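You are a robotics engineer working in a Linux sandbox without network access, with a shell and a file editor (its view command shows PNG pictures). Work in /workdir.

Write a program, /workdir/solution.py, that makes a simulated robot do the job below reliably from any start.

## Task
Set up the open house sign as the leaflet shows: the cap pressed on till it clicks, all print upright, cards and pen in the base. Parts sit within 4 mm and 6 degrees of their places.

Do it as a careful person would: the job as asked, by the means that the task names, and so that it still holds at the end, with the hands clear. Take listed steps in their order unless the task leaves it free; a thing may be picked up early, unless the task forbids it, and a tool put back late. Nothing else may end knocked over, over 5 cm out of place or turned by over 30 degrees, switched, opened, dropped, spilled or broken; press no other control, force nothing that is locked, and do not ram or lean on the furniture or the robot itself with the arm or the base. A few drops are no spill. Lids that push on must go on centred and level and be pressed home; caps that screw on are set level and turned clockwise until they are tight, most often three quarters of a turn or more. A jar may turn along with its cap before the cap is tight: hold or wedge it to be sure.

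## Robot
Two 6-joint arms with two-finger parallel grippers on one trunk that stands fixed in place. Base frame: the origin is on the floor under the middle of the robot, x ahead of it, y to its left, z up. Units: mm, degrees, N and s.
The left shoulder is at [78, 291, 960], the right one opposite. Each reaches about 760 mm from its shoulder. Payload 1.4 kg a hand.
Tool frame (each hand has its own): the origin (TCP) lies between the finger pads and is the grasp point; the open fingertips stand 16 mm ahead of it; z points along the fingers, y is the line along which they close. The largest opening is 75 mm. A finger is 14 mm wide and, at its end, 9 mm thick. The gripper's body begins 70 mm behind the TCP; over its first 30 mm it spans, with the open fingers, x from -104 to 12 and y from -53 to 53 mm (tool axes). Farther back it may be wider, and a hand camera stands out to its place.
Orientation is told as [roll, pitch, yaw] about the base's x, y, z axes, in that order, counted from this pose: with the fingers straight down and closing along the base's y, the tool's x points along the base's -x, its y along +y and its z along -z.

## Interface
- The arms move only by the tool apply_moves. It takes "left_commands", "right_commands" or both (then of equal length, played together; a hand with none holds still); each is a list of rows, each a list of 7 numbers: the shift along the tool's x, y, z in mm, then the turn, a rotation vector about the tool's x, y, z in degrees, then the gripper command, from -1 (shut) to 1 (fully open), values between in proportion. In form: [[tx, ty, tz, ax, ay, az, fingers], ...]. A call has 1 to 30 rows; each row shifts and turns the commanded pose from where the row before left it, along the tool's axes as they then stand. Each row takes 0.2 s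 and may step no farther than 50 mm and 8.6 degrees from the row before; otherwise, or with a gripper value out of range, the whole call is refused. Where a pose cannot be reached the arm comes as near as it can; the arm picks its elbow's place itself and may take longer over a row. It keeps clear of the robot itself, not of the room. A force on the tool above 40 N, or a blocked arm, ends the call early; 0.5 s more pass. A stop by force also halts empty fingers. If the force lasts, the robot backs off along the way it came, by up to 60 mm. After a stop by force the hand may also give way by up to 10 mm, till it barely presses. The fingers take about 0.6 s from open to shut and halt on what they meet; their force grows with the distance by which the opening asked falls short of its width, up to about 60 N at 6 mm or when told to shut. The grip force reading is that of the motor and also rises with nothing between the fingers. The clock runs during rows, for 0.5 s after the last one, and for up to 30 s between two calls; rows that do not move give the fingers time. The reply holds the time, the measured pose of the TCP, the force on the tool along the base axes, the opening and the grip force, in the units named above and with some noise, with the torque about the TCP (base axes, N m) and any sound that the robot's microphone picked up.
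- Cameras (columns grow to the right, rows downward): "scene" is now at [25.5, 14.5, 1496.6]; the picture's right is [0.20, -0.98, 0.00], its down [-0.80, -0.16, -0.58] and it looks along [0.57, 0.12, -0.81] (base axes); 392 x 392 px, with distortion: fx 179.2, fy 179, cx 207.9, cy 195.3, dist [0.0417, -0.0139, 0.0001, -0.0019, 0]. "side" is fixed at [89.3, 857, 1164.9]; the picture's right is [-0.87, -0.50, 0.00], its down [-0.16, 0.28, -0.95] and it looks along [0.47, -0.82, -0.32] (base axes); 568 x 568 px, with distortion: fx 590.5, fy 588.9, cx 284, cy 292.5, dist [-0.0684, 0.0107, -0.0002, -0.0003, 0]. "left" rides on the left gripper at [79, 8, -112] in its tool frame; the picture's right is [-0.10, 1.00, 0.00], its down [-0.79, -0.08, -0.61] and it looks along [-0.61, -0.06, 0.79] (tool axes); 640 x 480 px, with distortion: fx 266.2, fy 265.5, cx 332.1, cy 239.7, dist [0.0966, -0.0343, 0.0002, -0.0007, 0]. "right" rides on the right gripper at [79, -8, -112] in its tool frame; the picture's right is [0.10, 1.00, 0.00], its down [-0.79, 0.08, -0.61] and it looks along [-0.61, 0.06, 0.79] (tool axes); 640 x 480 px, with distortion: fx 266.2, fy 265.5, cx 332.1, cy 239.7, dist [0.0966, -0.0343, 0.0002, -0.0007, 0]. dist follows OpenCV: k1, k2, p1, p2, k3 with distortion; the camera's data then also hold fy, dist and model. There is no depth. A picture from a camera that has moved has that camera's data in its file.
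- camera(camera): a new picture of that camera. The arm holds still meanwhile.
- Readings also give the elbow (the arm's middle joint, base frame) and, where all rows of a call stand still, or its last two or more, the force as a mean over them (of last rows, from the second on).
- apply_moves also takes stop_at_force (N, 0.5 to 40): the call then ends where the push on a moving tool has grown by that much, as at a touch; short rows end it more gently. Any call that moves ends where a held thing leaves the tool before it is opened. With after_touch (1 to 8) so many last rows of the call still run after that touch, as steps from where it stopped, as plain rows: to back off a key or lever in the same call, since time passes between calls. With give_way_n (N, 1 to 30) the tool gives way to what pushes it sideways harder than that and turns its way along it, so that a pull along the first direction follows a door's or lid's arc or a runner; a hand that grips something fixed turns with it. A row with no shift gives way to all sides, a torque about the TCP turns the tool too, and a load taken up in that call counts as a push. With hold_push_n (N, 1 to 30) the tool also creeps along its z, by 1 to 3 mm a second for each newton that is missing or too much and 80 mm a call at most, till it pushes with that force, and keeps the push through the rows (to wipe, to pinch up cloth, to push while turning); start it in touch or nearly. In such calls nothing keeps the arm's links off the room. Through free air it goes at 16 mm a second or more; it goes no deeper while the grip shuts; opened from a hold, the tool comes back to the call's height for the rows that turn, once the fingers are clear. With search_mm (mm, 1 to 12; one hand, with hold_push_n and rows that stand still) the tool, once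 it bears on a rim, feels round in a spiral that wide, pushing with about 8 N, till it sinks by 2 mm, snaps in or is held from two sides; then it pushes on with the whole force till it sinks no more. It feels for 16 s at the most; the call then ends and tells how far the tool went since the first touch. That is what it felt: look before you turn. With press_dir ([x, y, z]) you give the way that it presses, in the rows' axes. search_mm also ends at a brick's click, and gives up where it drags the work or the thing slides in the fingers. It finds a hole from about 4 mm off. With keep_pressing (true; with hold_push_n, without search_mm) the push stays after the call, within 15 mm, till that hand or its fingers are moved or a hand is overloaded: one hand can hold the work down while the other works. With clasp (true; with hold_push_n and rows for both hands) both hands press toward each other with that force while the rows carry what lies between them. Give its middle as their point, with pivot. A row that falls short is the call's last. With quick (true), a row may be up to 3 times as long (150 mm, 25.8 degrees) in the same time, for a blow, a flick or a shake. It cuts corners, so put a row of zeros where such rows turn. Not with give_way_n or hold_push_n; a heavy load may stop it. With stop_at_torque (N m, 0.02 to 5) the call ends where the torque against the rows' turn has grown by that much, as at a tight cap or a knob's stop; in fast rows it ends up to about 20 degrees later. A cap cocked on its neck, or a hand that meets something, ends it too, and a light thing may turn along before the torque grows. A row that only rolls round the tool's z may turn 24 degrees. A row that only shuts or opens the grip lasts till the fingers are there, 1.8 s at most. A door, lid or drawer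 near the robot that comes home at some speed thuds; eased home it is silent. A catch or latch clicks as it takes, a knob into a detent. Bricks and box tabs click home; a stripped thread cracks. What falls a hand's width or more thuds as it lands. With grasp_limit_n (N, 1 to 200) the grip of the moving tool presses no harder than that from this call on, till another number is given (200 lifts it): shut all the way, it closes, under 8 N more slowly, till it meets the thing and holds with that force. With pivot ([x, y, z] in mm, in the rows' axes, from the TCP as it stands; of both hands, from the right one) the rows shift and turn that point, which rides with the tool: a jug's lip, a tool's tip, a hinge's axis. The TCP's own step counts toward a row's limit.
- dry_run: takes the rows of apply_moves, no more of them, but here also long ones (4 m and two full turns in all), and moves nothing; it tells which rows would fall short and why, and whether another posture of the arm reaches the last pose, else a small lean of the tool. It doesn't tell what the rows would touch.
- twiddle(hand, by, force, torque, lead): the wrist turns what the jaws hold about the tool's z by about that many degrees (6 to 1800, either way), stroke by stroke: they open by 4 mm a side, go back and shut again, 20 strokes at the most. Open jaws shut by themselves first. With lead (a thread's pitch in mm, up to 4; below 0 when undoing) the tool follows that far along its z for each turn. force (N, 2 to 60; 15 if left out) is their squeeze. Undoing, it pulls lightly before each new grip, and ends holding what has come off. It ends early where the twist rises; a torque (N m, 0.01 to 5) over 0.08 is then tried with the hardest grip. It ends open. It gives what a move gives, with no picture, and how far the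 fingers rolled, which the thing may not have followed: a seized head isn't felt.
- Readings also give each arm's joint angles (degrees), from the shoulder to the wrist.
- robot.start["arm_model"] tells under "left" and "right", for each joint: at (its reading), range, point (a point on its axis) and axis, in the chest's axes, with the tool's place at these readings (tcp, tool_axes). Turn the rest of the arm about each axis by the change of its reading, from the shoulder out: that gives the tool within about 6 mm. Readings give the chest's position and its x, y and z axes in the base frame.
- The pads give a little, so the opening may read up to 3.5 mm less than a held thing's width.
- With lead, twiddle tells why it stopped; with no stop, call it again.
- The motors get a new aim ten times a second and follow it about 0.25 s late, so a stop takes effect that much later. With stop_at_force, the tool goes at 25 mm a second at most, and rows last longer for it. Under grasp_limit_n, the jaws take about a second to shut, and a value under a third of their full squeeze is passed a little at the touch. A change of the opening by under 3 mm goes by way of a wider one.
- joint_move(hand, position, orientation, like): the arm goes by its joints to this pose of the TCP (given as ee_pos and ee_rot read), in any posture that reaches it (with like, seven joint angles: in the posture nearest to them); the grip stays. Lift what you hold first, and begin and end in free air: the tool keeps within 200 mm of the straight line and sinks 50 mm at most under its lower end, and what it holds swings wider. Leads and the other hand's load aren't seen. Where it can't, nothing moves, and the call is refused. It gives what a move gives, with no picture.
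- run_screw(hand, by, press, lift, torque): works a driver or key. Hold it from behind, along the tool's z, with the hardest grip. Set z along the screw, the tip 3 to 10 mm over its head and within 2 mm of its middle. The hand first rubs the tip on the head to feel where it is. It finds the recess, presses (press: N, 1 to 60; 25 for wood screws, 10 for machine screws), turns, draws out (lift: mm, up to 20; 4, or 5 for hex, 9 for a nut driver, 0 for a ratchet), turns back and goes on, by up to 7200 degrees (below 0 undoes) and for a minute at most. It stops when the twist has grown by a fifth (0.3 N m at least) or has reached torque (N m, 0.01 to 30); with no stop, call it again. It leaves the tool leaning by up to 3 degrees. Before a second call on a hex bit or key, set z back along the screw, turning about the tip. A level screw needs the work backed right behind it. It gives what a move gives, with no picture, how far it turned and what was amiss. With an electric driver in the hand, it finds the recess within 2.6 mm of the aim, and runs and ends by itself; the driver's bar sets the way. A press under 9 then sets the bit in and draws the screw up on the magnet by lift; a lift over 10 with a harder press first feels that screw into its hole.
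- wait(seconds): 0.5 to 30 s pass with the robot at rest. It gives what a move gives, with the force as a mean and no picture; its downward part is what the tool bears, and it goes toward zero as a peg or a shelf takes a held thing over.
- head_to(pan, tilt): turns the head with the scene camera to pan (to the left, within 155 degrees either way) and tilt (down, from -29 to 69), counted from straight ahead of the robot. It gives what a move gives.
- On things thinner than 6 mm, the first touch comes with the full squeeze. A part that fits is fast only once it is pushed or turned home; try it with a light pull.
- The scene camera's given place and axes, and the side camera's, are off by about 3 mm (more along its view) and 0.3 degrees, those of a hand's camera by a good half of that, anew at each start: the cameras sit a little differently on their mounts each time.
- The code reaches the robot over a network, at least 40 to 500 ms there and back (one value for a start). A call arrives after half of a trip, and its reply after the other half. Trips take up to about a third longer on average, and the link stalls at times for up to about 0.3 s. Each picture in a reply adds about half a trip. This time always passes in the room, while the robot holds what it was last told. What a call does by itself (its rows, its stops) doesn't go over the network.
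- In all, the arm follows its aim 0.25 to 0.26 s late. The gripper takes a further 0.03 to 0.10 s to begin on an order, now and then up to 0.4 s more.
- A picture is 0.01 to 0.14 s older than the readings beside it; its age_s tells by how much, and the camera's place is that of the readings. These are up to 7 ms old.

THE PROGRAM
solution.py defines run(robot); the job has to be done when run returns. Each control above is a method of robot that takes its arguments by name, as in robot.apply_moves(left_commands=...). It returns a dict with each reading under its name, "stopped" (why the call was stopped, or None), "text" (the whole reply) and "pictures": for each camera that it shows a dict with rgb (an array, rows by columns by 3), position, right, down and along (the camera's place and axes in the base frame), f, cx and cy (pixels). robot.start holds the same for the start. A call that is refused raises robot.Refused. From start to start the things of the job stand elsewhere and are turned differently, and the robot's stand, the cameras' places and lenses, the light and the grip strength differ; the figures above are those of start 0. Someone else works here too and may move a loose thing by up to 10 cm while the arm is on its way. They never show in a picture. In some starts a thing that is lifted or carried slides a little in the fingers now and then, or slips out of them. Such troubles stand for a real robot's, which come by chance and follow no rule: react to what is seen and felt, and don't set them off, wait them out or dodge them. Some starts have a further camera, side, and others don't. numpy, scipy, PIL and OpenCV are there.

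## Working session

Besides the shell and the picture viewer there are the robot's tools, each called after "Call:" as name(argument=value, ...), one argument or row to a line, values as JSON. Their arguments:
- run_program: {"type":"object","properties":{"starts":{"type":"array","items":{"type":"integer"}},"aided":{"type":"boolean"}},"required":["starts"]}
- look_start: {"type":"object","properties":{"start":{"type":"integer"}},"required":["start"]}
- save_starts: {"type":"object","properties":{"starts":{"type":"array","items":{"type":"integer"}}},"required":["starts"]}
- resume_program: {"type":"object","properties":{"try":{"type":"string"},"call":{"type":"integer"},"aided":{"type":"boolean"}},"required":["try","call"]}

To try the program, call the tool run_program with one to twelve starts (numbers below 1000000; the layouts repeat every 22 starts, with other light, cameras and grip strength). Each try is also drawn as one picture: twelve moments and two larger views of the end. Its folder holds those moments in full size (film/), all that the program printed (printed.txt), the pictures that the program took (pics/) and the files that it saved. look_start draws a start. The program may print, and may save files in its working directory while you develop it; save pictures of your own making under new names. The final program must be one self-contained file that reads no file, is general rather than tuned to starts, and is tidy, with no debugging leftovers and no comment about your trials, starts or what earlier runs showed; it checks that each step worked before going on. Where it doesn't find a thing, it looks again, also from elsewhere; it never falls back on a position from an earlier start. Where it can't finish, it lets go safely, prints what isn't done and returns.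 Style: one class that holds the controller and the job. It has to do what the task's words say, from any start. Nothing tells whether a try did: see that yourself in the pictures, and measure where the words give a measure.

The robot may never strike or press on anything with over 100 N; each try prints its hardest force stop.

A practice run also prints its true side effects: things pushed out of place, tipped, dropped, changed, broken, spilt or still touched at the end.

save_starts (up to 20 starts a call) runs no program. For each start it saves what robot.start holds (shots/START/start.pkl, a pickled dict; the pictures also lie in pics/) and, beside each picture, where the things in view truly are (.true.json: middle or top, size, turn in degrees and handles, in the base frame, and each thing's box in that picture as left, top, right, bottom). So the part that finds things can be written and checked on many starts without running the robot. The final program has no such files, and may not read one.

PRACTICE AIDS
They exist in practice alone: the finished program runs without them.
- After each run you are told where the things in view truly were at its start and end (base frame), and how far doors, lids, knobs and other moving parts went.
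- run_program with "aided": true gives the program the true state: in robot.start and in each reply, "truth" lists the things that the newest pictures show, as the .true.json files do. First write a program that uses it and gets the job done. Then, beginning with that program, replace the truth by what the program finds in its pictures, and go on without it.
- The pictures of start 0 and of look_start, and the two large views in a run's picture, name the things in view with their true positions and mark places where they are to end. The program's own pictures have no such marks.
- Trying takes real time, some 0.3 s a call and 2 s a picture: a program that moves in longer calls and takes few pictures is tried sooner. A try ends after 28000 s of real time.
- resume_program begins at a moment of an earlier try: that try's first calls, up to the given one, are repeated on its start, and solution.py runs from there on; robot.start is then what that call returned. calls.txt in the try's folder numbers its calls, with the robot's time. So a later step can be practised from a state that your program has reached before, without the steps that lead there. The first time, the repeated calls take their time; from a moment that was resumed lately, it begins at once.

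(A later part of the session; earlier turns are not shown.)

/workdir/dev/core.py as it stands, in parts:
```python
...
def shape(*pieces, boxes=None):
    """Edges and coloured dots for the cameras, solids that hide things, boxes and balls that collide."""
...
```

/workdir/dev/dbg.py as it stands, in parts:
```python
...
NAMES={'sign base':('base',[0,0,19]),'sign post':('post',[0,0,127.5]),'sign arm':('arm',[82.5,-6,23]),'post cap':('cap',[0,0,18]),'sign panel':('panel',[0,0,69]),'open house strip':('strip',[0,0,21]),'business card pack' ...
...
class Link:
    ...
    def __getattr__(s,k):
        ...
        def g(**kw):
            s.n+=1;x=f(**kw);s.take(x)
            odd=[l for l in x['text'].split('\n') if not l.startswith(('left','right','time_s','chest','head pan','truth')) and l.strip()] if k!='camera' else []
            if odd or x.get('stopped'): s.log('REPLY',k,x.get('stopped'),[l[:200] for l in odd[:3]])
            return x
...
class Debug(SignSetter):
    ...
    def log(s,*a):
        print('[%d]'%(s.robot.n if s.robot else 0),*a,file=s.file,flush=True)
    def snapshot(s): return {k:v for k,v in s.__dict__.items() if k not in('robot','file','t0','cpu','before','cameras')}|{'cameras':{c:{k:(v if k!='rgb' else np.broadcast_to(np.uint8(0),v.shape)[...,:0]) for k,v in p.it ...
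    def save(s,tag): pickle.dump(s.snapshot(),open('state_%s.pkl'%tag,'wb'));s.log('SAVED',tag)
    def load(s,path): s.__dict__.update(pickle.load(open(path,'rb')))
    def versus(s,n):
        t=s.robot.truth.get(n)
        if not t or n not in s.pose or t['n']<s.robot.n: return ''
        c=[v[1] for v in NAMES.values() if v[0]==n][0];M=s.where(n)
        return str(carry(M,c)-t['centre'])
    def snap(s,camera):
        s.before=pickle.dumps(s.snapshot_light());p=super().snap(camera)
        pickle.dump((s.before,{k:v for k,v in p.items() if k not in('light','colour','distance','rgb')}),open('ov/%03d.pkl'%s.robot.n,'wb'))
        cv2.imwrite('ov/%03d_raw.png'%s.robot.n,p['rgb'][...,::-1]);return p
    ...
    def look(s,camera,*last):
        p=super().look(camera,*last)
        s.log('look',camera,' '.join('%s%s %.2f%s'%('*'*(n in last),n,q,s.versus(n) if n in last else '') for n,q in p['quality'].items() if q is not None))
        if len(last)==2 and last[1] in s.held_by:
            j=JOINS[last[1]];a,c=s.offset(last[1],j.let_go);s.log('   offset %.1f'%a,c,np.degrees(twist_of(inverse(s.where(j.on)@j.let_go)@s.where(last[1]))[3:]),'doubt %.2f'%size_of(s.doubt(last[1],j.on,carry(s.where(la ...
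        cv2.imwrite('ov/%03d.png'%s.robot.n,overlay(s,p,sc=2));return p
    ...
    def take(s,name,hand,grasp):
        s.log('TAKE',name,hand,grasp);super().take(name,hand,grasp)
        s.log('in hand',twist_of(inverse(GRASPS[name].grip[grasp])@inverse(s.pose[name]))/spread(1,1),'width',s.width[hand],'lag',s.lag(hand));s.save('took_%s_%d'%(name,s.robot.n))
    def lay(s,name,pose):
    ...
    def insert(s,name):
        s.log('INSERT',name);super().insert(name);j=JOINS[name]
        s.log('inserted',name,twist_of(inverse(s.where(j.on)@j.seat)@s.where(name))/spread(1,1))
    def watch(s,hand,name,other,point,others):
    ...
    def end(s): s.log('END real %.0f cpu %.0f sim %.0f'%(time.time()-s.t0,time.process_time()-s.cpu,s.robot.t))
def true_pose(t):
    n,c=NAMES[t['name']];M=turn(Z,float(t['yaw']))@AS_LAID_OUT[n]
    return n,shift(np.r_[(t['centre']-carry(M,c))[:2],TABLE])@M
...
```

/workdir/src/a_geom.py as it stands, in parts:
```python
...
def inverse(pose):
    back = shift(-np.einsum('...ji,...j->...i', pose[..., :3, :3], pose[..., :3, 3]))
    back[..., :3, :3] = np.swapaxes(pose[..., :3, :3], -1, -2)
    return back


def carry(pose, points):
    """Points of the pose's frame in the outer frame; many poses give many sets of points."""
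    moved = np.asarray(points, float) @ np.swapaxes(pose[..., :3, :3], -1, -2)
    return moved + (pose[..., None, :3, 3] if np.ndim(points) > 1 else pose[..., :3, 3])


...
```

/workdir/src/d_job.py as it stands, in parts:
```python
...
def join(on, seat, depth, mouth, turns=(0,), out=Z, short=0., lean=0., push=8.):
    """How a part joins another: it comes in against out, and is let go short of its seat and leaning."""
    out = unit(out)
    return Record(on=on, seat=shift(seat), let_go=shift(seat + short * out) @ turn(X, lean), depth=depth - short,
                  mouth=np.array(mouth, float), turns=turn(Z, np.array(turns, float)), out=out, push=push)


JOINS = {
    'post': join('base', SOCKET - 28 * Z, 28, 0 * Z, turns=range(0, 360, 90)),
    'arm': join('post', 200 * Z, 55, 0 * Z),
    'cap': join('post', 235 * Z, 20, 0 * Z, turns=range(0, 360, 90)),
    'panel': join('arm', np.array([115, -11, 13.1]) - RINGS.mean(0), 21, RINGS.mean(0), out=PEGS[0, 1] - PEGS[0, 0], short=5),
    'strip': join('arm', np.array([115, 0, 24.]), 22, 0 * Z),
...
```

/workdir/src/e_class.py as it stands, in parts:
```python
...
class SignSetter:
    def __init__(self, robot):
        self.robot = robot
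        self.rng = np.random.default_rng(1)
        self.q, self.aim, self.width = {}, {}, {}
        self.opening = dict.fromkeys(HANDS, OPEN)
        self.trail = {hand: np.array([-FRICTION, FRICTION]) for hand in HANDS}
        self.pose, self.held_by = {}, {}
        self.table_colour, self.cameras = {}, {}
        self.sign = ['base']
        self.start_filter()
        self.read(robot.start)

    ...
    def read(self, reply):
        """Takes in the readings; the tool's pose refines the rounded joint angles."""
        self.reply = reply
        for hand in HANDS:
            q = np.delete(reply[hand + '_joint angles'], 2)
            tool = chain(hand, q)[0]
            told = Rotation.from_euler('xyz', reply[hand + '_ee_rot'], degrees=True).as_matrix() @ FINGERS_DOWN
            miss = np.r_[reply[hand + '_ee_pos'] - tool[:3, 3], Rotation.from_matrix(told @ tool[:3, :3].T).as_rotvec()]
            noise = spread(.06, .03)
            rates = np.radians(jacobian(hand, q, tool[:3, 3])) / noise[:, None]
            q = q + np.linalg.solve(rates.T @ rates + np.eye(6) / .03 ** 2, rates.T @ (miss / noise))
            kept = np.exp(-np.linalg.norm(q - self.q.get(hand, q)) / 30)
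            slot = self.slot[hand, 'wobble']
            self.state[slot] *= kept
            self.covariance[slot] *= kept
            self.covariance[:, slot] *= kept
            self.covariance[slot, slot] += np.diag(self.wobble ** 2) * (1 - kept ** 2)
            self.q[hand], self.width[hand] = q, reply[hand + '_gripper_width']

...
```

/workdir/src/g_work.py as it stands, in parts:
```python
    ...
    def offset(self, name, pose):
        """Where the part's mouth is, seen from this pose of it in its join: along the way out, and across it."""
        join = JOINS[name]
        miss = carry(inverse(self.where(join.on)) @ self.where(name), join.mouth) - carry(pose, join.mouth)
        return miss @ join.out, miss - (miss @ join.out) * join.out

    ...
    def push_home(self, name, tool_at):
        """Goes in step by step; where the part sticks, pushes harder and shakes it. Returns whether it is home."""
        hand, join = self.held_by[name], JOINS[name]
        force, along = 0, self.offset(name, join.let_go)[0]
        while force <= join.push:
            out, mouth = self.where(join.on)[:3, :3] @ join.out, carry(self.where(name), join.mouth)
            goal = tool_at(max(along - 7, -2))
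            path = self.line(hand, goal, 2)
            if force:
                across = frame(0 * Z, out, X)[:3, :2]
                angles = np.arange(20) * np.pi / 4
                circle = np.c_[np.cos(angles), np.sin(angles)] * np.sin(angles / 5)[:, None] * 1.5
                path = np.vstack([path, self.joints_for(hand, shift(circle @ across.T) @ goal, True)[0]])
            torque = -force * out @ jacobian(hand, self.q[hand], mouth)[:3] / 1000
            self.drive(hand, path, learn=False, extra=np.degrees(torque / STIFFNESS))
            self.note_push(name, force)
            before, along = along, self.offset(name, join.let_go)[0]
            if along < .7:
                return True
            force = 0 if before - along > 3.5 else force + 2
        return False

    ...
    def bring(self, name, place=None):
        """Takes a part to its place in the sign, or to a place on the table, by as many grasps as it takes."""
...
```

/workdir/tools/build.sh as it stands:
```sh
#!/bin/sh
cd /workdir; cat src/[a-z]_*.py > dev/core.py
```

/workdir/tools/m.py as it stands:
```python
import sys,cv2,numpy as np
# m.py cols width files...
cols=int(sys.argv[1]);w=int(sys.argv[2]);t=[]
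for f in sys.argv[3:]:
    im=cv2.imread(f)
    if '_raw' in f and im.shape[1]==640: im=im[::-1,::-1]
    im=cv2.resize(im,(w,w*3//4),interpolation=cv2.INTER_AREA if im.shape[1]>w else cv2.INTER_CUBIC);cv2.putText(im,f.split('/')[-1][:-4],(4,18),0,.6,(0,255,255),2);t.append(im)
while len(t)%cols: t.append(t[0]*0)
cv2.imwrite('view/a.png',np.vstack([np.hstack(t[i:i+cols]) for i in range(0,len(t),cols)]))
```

View /workdir/runs/014_start1/film.png

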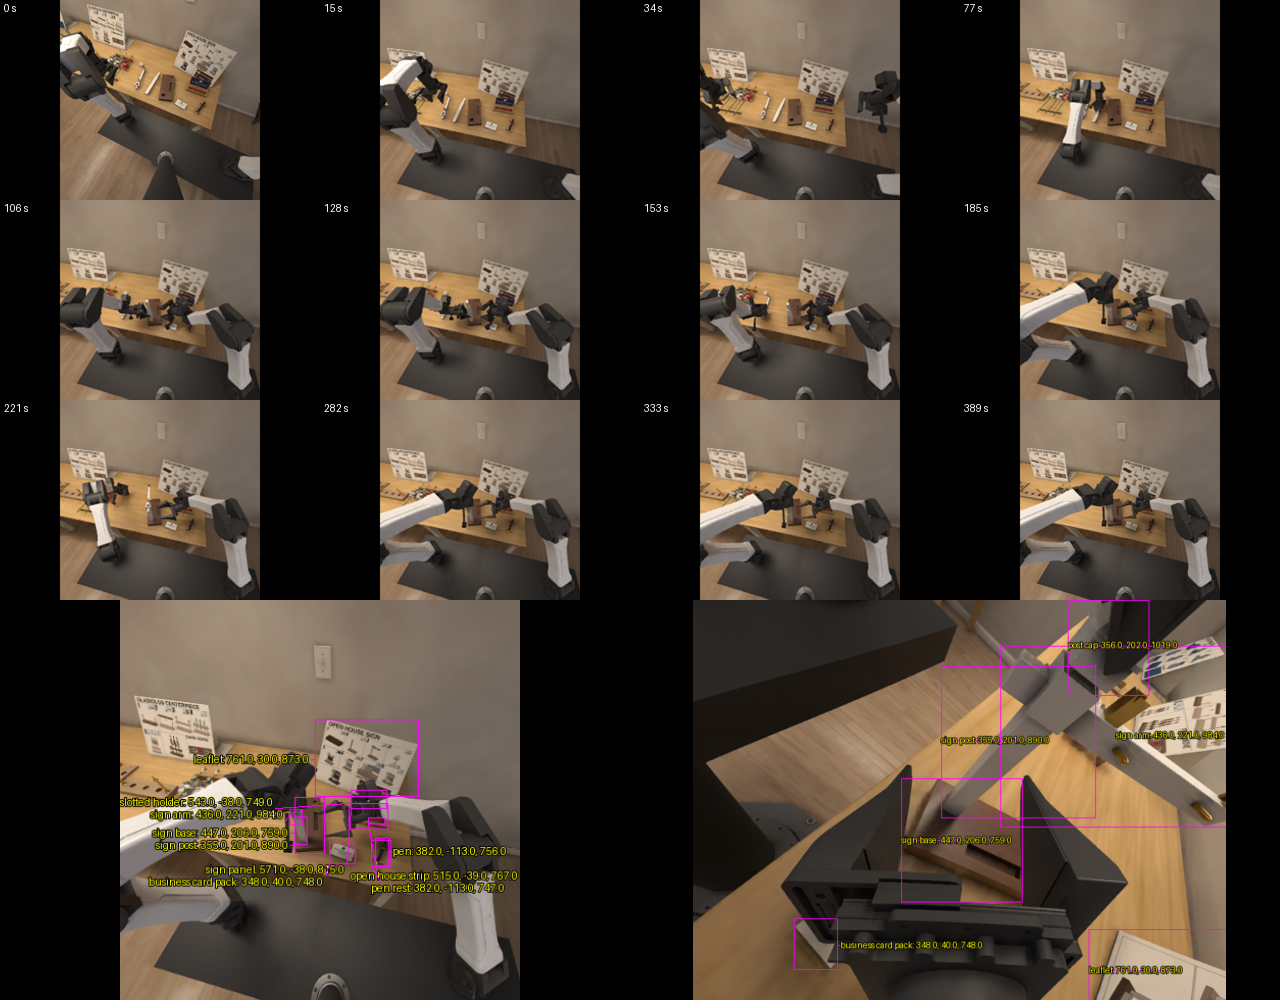

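```bash
cd /workdir; r=runs/014_start1/ov; python3 tools/m.py 2 960 $r/053.png $r/057.png $r/090.png $r/130.png
```

```text
(no output)
```

View /workdir/view/a.png

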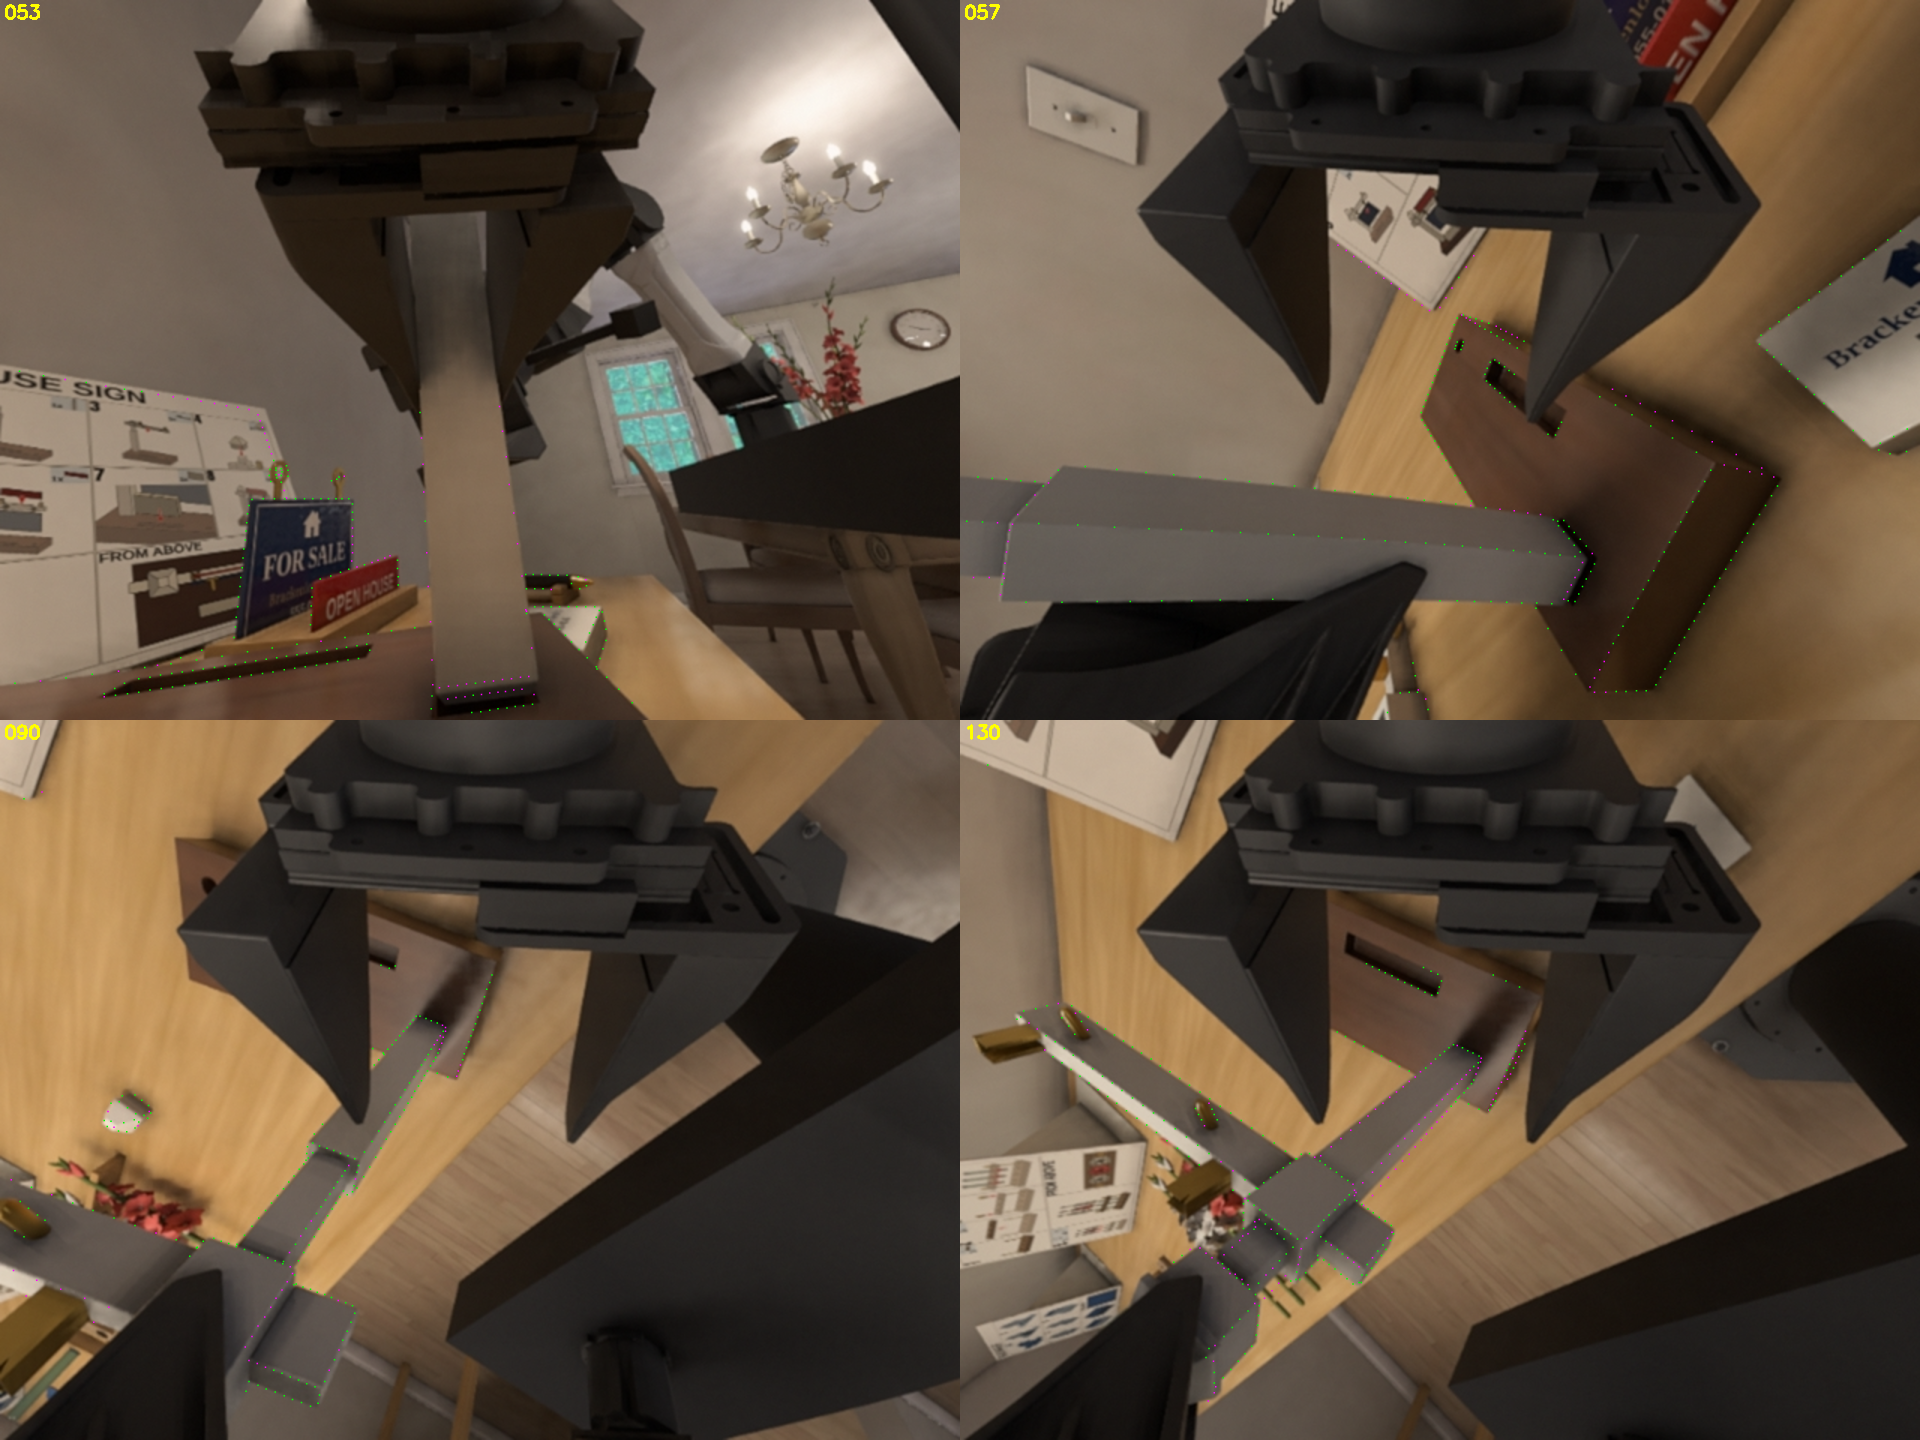

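```bash
cd /workdir; cat > tools/z.py <<'EOF'
import sys,cv2,numpy as np
# z.py cols out_size  run:call:x:y:half ...   (x,y in the 960x720 upright view)
cols=int(sys.argv[1]);w=int(sys.argv[2]);t=[]
for a in sys.argv[3:]:
    f,x,y,h=a.split(':');x,y,h=[float(v)/1.5 for v in(x,y,h)]
    im=cv2.imread(f)
    if '_raw' in f: im=im[::-1,::-1]
    k=im.shape[1]/640;s=w/(2*h*k)
    im=cv2.warpAffine(np.ascontiguousarray(im),np.array([[s,0,-(x-h)*k*s],[0,s,-(y-h)*k*s]]),(w,w),flags=cv2.INTER_CUBIC)
    im=np.uint8(np.clip(im*(230/max(np.percentile(im,97),60)),0,255))
    cv2.putText(im,f.split('/')[-1][:-4],(4,18),0,.6,(0,255,255),2);t.append(im)
while len(t)%cols: t.append(t[0]*0)
cv2.imwrite('view/a.png',np.vstack([np.hstack(t[i:i+cols]) for i in range(0,len(t),cols)]))
EOF
r=runs/014_start1/ov; python3 tools/z.py 3 480 $r/053_raw.png:485:680:70 $r/057_raw.png:615:555:70 $r/130_raw.png:270:560:130 $r/053.png:485:680:70 $r/057.png:615:555:70 $r/130.png:270:560:130
```

```text
(no output)
```

View /workdir/view/a.png

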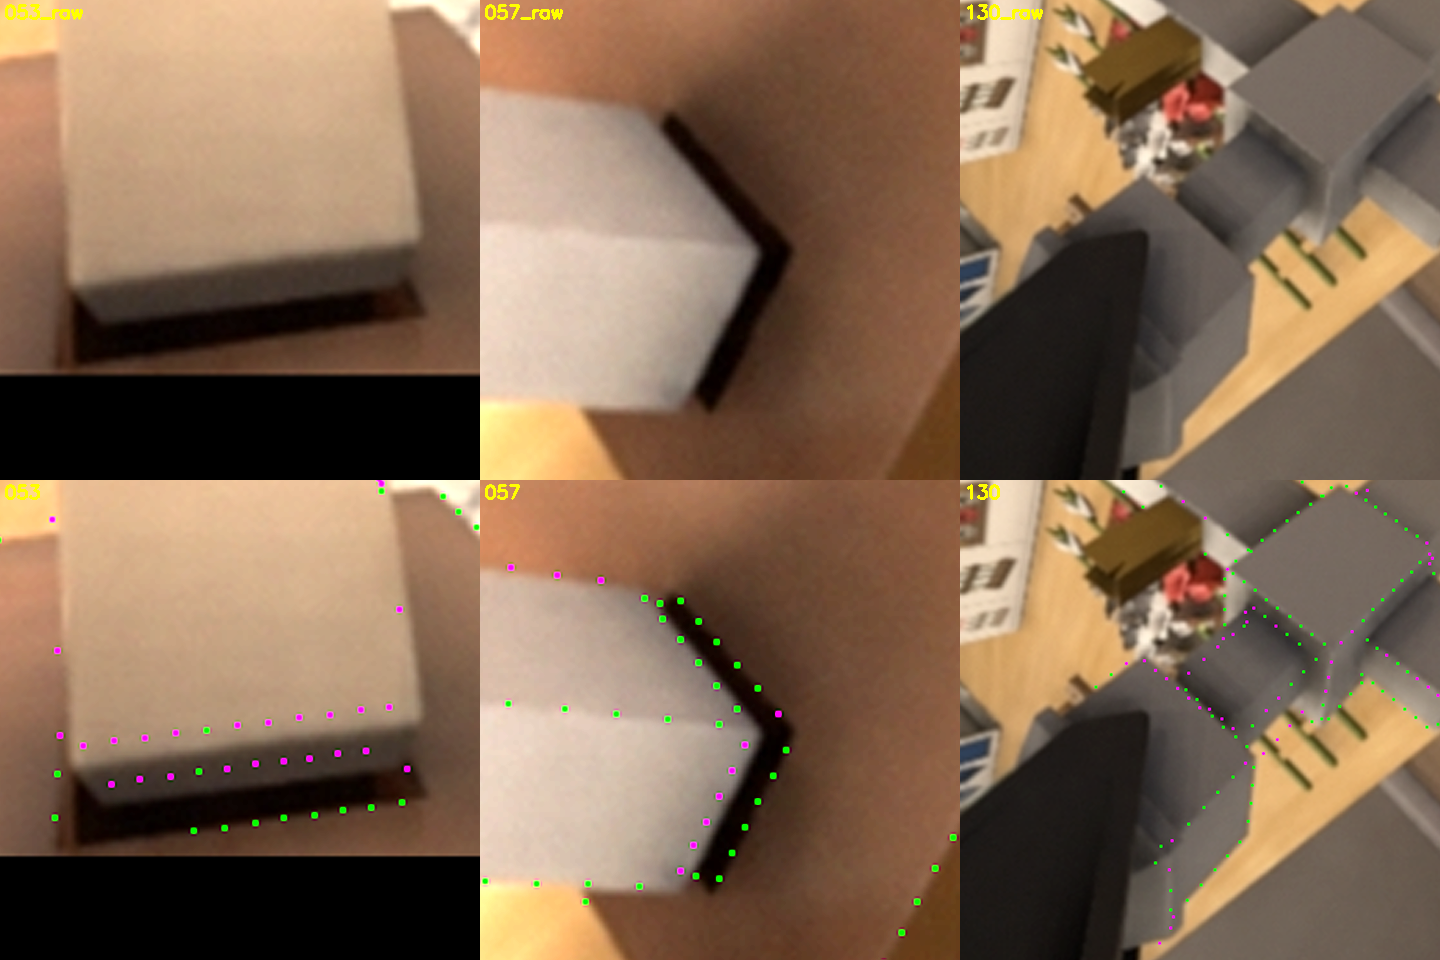

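```bash
cd /workdir; r=runs/014_start1/ov; python3 tools/z.py 3 600 $r/141_raw.png:270:560:130 $r/140_raw.png:480:400:200 $r/122_raw.png:270:560:160; cat runs/014_start1/printed.txt | head; grep -n "sign\|cap" start0/pics/000_scene.json | head -3
```

```text
(no output)
```

View /workdir/view/a.png

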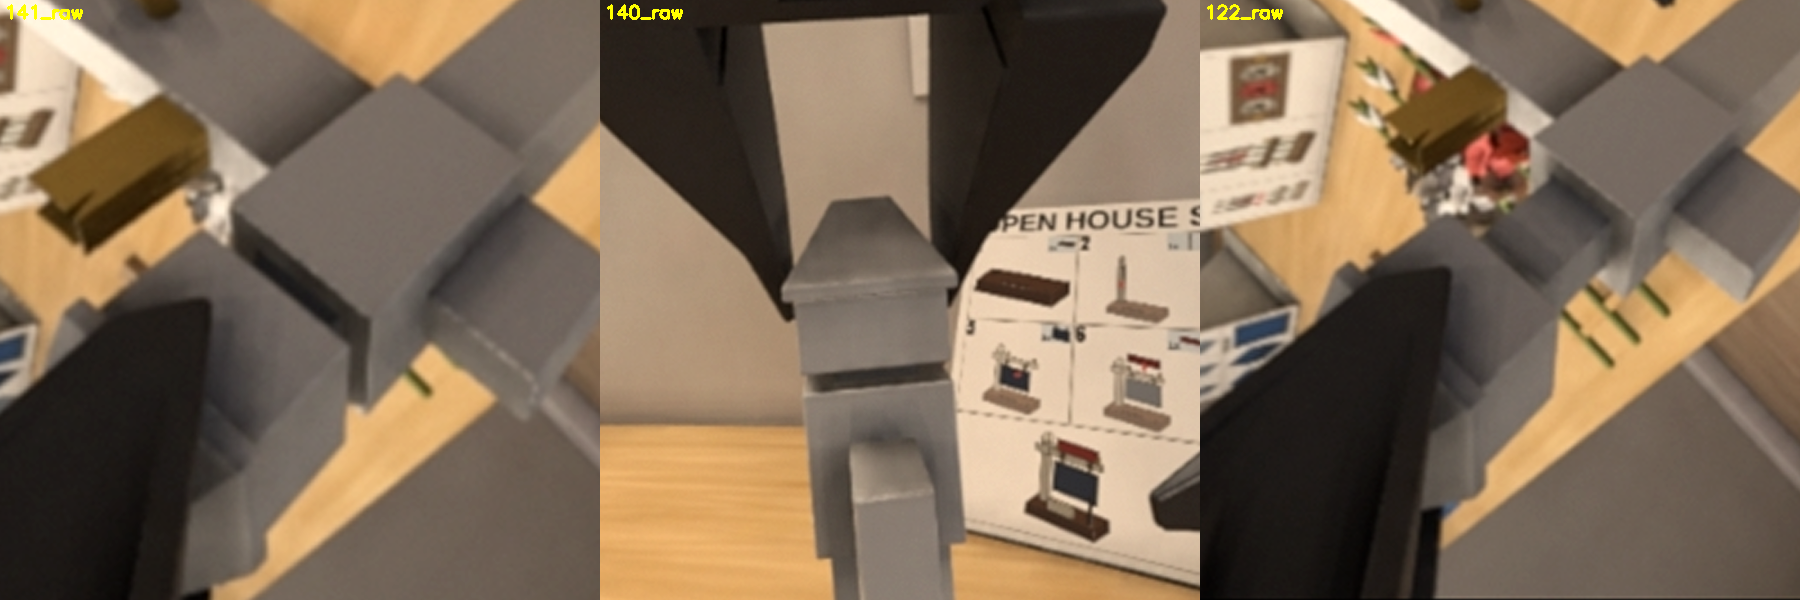

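```bash
cd /workdir; python3 - <<'EOF'
p='/workdir/src/d_job.py'; s=open(p).read()
s=s.replace("SOCKET - 28 * Z, 28,","SOCKET - 33 * Z, 33,").replace("join('post', 235 * Z, 20, 0 * Z, turns=range(0, 360, 90))","join('post', 239 * Z, 16, 0 * Z, turns=range(0, 360, 90), push=20)")
open(p,'w').write(s)
p='/workdir/src/g_work.py'; s=open(p).read()
s=s.replace("""            if along < .7:
                return True""","""            if self.clicked or along < .7 and name != 'cap':
                return True""")
s=s.replace("        force, along = 0, self.offset(name, join.let_go)[0]\n","        force, along, self.clicked = 0, self.offset(name, join.let_go)[0], False\n")
open(p,'w').write(s)
p='/workdir/src/e_class.py'; s=open(p).read()
s=s.replace("        self.reply = reply\n","        self.reply = reply\n        self.clicked |= any(sound in str(reply.get('heard')) for sound in ('snap', 'click'))\n")
s=s.replace("        self.sign = ['base']\n","        self.sign, self.clicked = ['base'], False\n")
open(p,'w').write(s)
p='/workdir/dev/dbg.py'; s=open(p).read()
s=s.replace("[l[:200] for l in odd[:3]])","[l[:200] for l in odd[:3]],x.get('heard'))")
s=s.replace("        s.log('inserted',name,","        s.log('inserted',name,s.true_rel(name),")
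s=s.replace("    def snap(s,camera):",'''    def true_rel(s,n):
        T=s.robot.truth
        if n not in T or 'base' not in T: return ''
        B=true_pose(T['base'])[1];c=[v[1] for v in NAMES.values() if v[0]==n][0];M=np.eye(4);k=n
        while k!='base': M=JOINS[k].seat@M;k=JOINS[k].on
        return 'TRUE %s yaw %d tilt %s'%(carry(inverse(B),T[n]['centre'])-carry(M,c),T[n]['yaw']-T['base']['yaw'],T[n]['tilt'])
    def snap(s,camera):''')
s=s.replace("        s.log('look',camera,' '.join('%s%s %.2f%s'%('*'*(n in last),n,q,s.versus(n) if n in last else '') for n,q in p['quality'].items() if q is not None))","        s.log('look',camera,' '.join('%s %.2f%s'%(n,q,s.versus(n)) for n,q in p['quality'].items() if q is not None and n in last),'~',' '.join('%s %.2f'%(n[:3],q) for n,q in p['quality'].items() if q is not None and n not in last))")
s=s.replace("    def load(s,path): s.__dict__.update(pickle.load(open(path,'rb')))","    def load(s,path): s.__dict__.update(pickle.load(open(path,'rb')));s.robot.n=int(path[:-4].split('_')[-1])")
s=s.replace("pickle.dump(s.snapshot(),open('state_%s.pkl'%tag,'wb'))","pickle.dump(s.snapshot(),open('state_%s_%d.pkl'%(tag,s.robot.n),'wb'))").replace("s.save('took_%s_%d'%(name,s.robot.n))","s.save('took_'+name)")
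open(p,'w').write(s)
EOF
sh tools/build.sh
cat > tools/l.sh <<'EOF'
#!/bin/sh
# l.sh run [pattern to drop]
grep -v "find \|SAVED\|^ *\^\|^ *~" /workdir/runs/$1/log.txt | sed 's/ ~.*//' | grep -v "look [a-z]* *$" | grep -v "${2:-zzzz}" | cut -c1-170
EOF
cat > solution.py <<'EOF'
import sys,traceback; sys.path.insert(0,'/workdir/dev')
from dbg import *
def run(robot):
    s=Debug(robot)
    try:
        s.load('/workdir/runs/014_start1/state_took_cap_114.pkl')
        for n in JOINS:
            if n not in s.sign: s.bring(n); s.save('done_'+n)
    except Exception: s.log(traceback.format_exc())
    finally: s.end()
EOF
ls runs/014_start1; sed -n 113,116p runs/014_start1/calls.txt
```

```text
calls.txt
film
film.png
log.txt
ov
pics
printed.txt
solution.py
state_done_arm_103.pkl
state_done_post_67.pkl
state_found.pkl
state_took_arm_77.pkl
state_took_cap_114.pkl
state_took_post_33.pkl
113 225.2 s apply_moves
114 225.3 s camera
115 231.6 s apply_moves
116 234.8 s apply_moves
```

Call:
resume_program(
  try="014_start1",
  call=114,
  aided=true,
)

```text
start 1: the program ran to its end; ended at 298 s after 30 calls; force stops 0; side effects: none; picture: runs/015_start1/film.png
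truly, at the start (base frame, mm): sign base middle [447.0, 206.0, 759.0], turned 17.0 degrees; sign post middle [444.0, 340.0, 753.0], turned -91.0 degrees; sign arm middle [446.0, 463.0, 763.0], turned 11.0 degrees; sign panel middle [571.0, -38.0, 815.0], turned -90.0 degrees; open house strip middle [515.0, -39.0, 767.0], turned -90.0 degrees; business card pack middle [348.0, 40.0, 748.0], turned -99.0 degrees; pen middle [382.0, -113.0, 756.0], turned -107.0 degrees; post cap middle [593.0, 547.0, 758.0], turned -11.0 degrees; pen rest middle [382.0, -113.0, 747.0], turned -107.0 degrees; silk gladiolus middle [474.0, 675.0, 776.0], turned -90.0 degrees; stem rest middle [466.0, 750.0, 759.0], turned -90.0 degrees; silk gladiolus middle [474.0, 750.0, 776.0], turned -90.0 degrees
truly, at the end (base frame, mm): sign base middle [447.0, 206.0, 759.0], turned 17.0 degrees; sign post middle [356.0, 202.0, 873.0], turned -163.0 degrees; sign arm middle [437.0, 222.0, 966.0], turned 17.0 degrees; sign panel middle [571.0, -38.0, 815.0], turned -90.0 degrees; open house strip middle [515.0, -39.0, 767.0], turned -90.0 degrees; business card pack middle [348.0, 40.0, 748.0], turned -99.0 degrees; pen middle [382.0, -113.0, 756.0], turned -107.0 degrees; post cap middle [357.0, 203.0, 1002.0], turned 17.0 degrees; slotted holder middle [543.0, -38.0, 749.0], turned -90.0 degrees; leaflet middle [761.0, 30.0, 873.0], turned -105.0 degrees; pen rest middle [382.0, -113.0, 747.0], turned -107.0 degrees
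truly, parts that move: chandelier switch turns from -24 (shut) to 24 (open) degrees: 24 at the start, 24 to 24 on the way, 24 at the end
```

```bash
cd /workdir; sh tools/l.sh 015_start1; head -3 runs/015_start1/calls.txt; wc -l runs/015_start1/calls.txt
```

```text
[114] INSERT cap
[117] look left cap 0.91[-2.1  1.   1.9]
[118] watch right from [ -57.3 -165.    71.6] doubt 1.07
[119] look right post 0.19[-3.8  0.6  0.6] cap 0.74[-1.7  1.   2.2]
[119]    offset 36.1 [-0.6 -1.   0. ] [-0.6  0.5  0.4] doubt 0.42
[121] look left post 0.40[-3.6  0.2  0.5] cap 0.78[-1.6  1.   1.6]
[121]    offset 22.6 [ 0.6 -0.7  0. ] [-0.4 -0.3  0.1] doubt 0.45
[122] look right post 0.25[-3.5  0.4  0.5] cap 0.79[-1.4  1.2  1.6]
[122]    offset 22.5 [ 0.7 -0.6  0. ] [-0.4 -0.3  0.3] doubt 0.36
[127] settle left True 5 [ 0.3 -0.4 -0.6] [ 0.7 -0.   0.2]
[128] look left post 0.65[-3.4  0.3  0.5] cap 0.75[-1.9  1.4  1.6]
[128]    offset 18.6 [0.3 0.1 0. ] [ 0.7 -0.3  0.2] doubt 0.38
[129] look right post 0.29[-3.4  0.4  0.5] cap 0.77[-1.8  1.4  1.5]
[129]    offset 18.5 [0.4 0.1 0. ] [ 0.7 -0.3  0.2] doubt 0.31
[130] push cap F 0 along 16.8 [ 0.8 -1.7  0. ] [-0.5 -0.8  0.1] force [1.72, -4.46, 3.89] lag [-0.6 -1.2  1.6 -1.2 -1.6 -0.8]
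[131] push cap F 2 along 2.7 [0.2 2.6 0. ] [ 0.9  1.  -0. ] force [2.78, -2.9, 1.86] lag [-0.1 -1.7  1.1 -0.1 -1.4 -0.4]
[132] push cap F 0 along 1.9 [ 3.1 -0.5  0. ] [-0.2 -0.7  0. ] force [3.81, -1.66, 3.57] lag [ 0.5 -1.5  1.6 -0.9  0.7  1.1]
[133] push cap F 2 along 1.5 [ 2.6 -0.7  0. ] [-0.3 -1.2 -0.1] force [2.8, -3.47, 5.28] lag [-0.3 -0.6  1.4  0.9 -2.3 -0.1]
[134] push cap F 4 along 1.7 [3.2 0.  0. ] [-0.4 -0.7  0.1] force [2.22, -3.97, 6.31] lag [-0.1 -0.5  2.3  1.5 -2.7 -0.3]
[135] push cap F 6 along 2.1 [ 3.2 -1.1  0. ] [-0.7 -0.9  0.1] force [1.74, -3.47, 7.8] lag [-0.2  0.   2.7  2.9 -3.6 -0.4]
[136] REPLY apply_moves None ['heard: snap'] snap
[136] push cap F 8 along 1.0 [3.4 0.7 0. ] [-0.6 -1.   0. ] force [1.43, -2.76, 9.37] lag [-0.1  0.8  2.7  4.5 -4.3 -0.1]
[137] grip left 60.0 -> 59.4 0.0
[139] look left cap 0.97[-1.4  0.   1.2]
[140] look right cap 0.73[-1.7  0.1  1.4]
[140] inserted cap TRUE [3.1 1.4 0. ] yaw 0 tilt 1 [ 3.  -0.1  0.4 -0.   0.   0.1]
[140] TAKE panel right 7
[142] look right panel 0.73[-2.6 -2.3  0.4]
[144] look right panel 0.60[-2.9 -2.8  0.4]
[144] Traceback (most recent call last):
  File "solution.py", line 8, in run
    if n not in s.sign: s.bring(n); s.save('done_'+n)
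  File "/workdir/dev/core.py", line 1407, in bring
    self.take(name, hand, grasp)
  File "/workdir/dev/dbg.py", line 74, in take
    s.log('TAKE',name,hand,grasp);super().take(name,hand,grasp)
  File "/workdir/dev/core.py", line 1274, in take
    raise Setback('it is not where it was')
core.Setback: it is not where it was

[144] END real 89 cpu 8 sim 298
1 0.8 s joint_move
2 1.6 s joint_move
3 4.8 s apply_moves
144 runs/015_start1/calls.txt
```

```bash
cd /workdir; r=runs/015_start1/ov; python3 tools/m.py 2 960 $r/142.png $r/144.png
```

```text
(no output)
```

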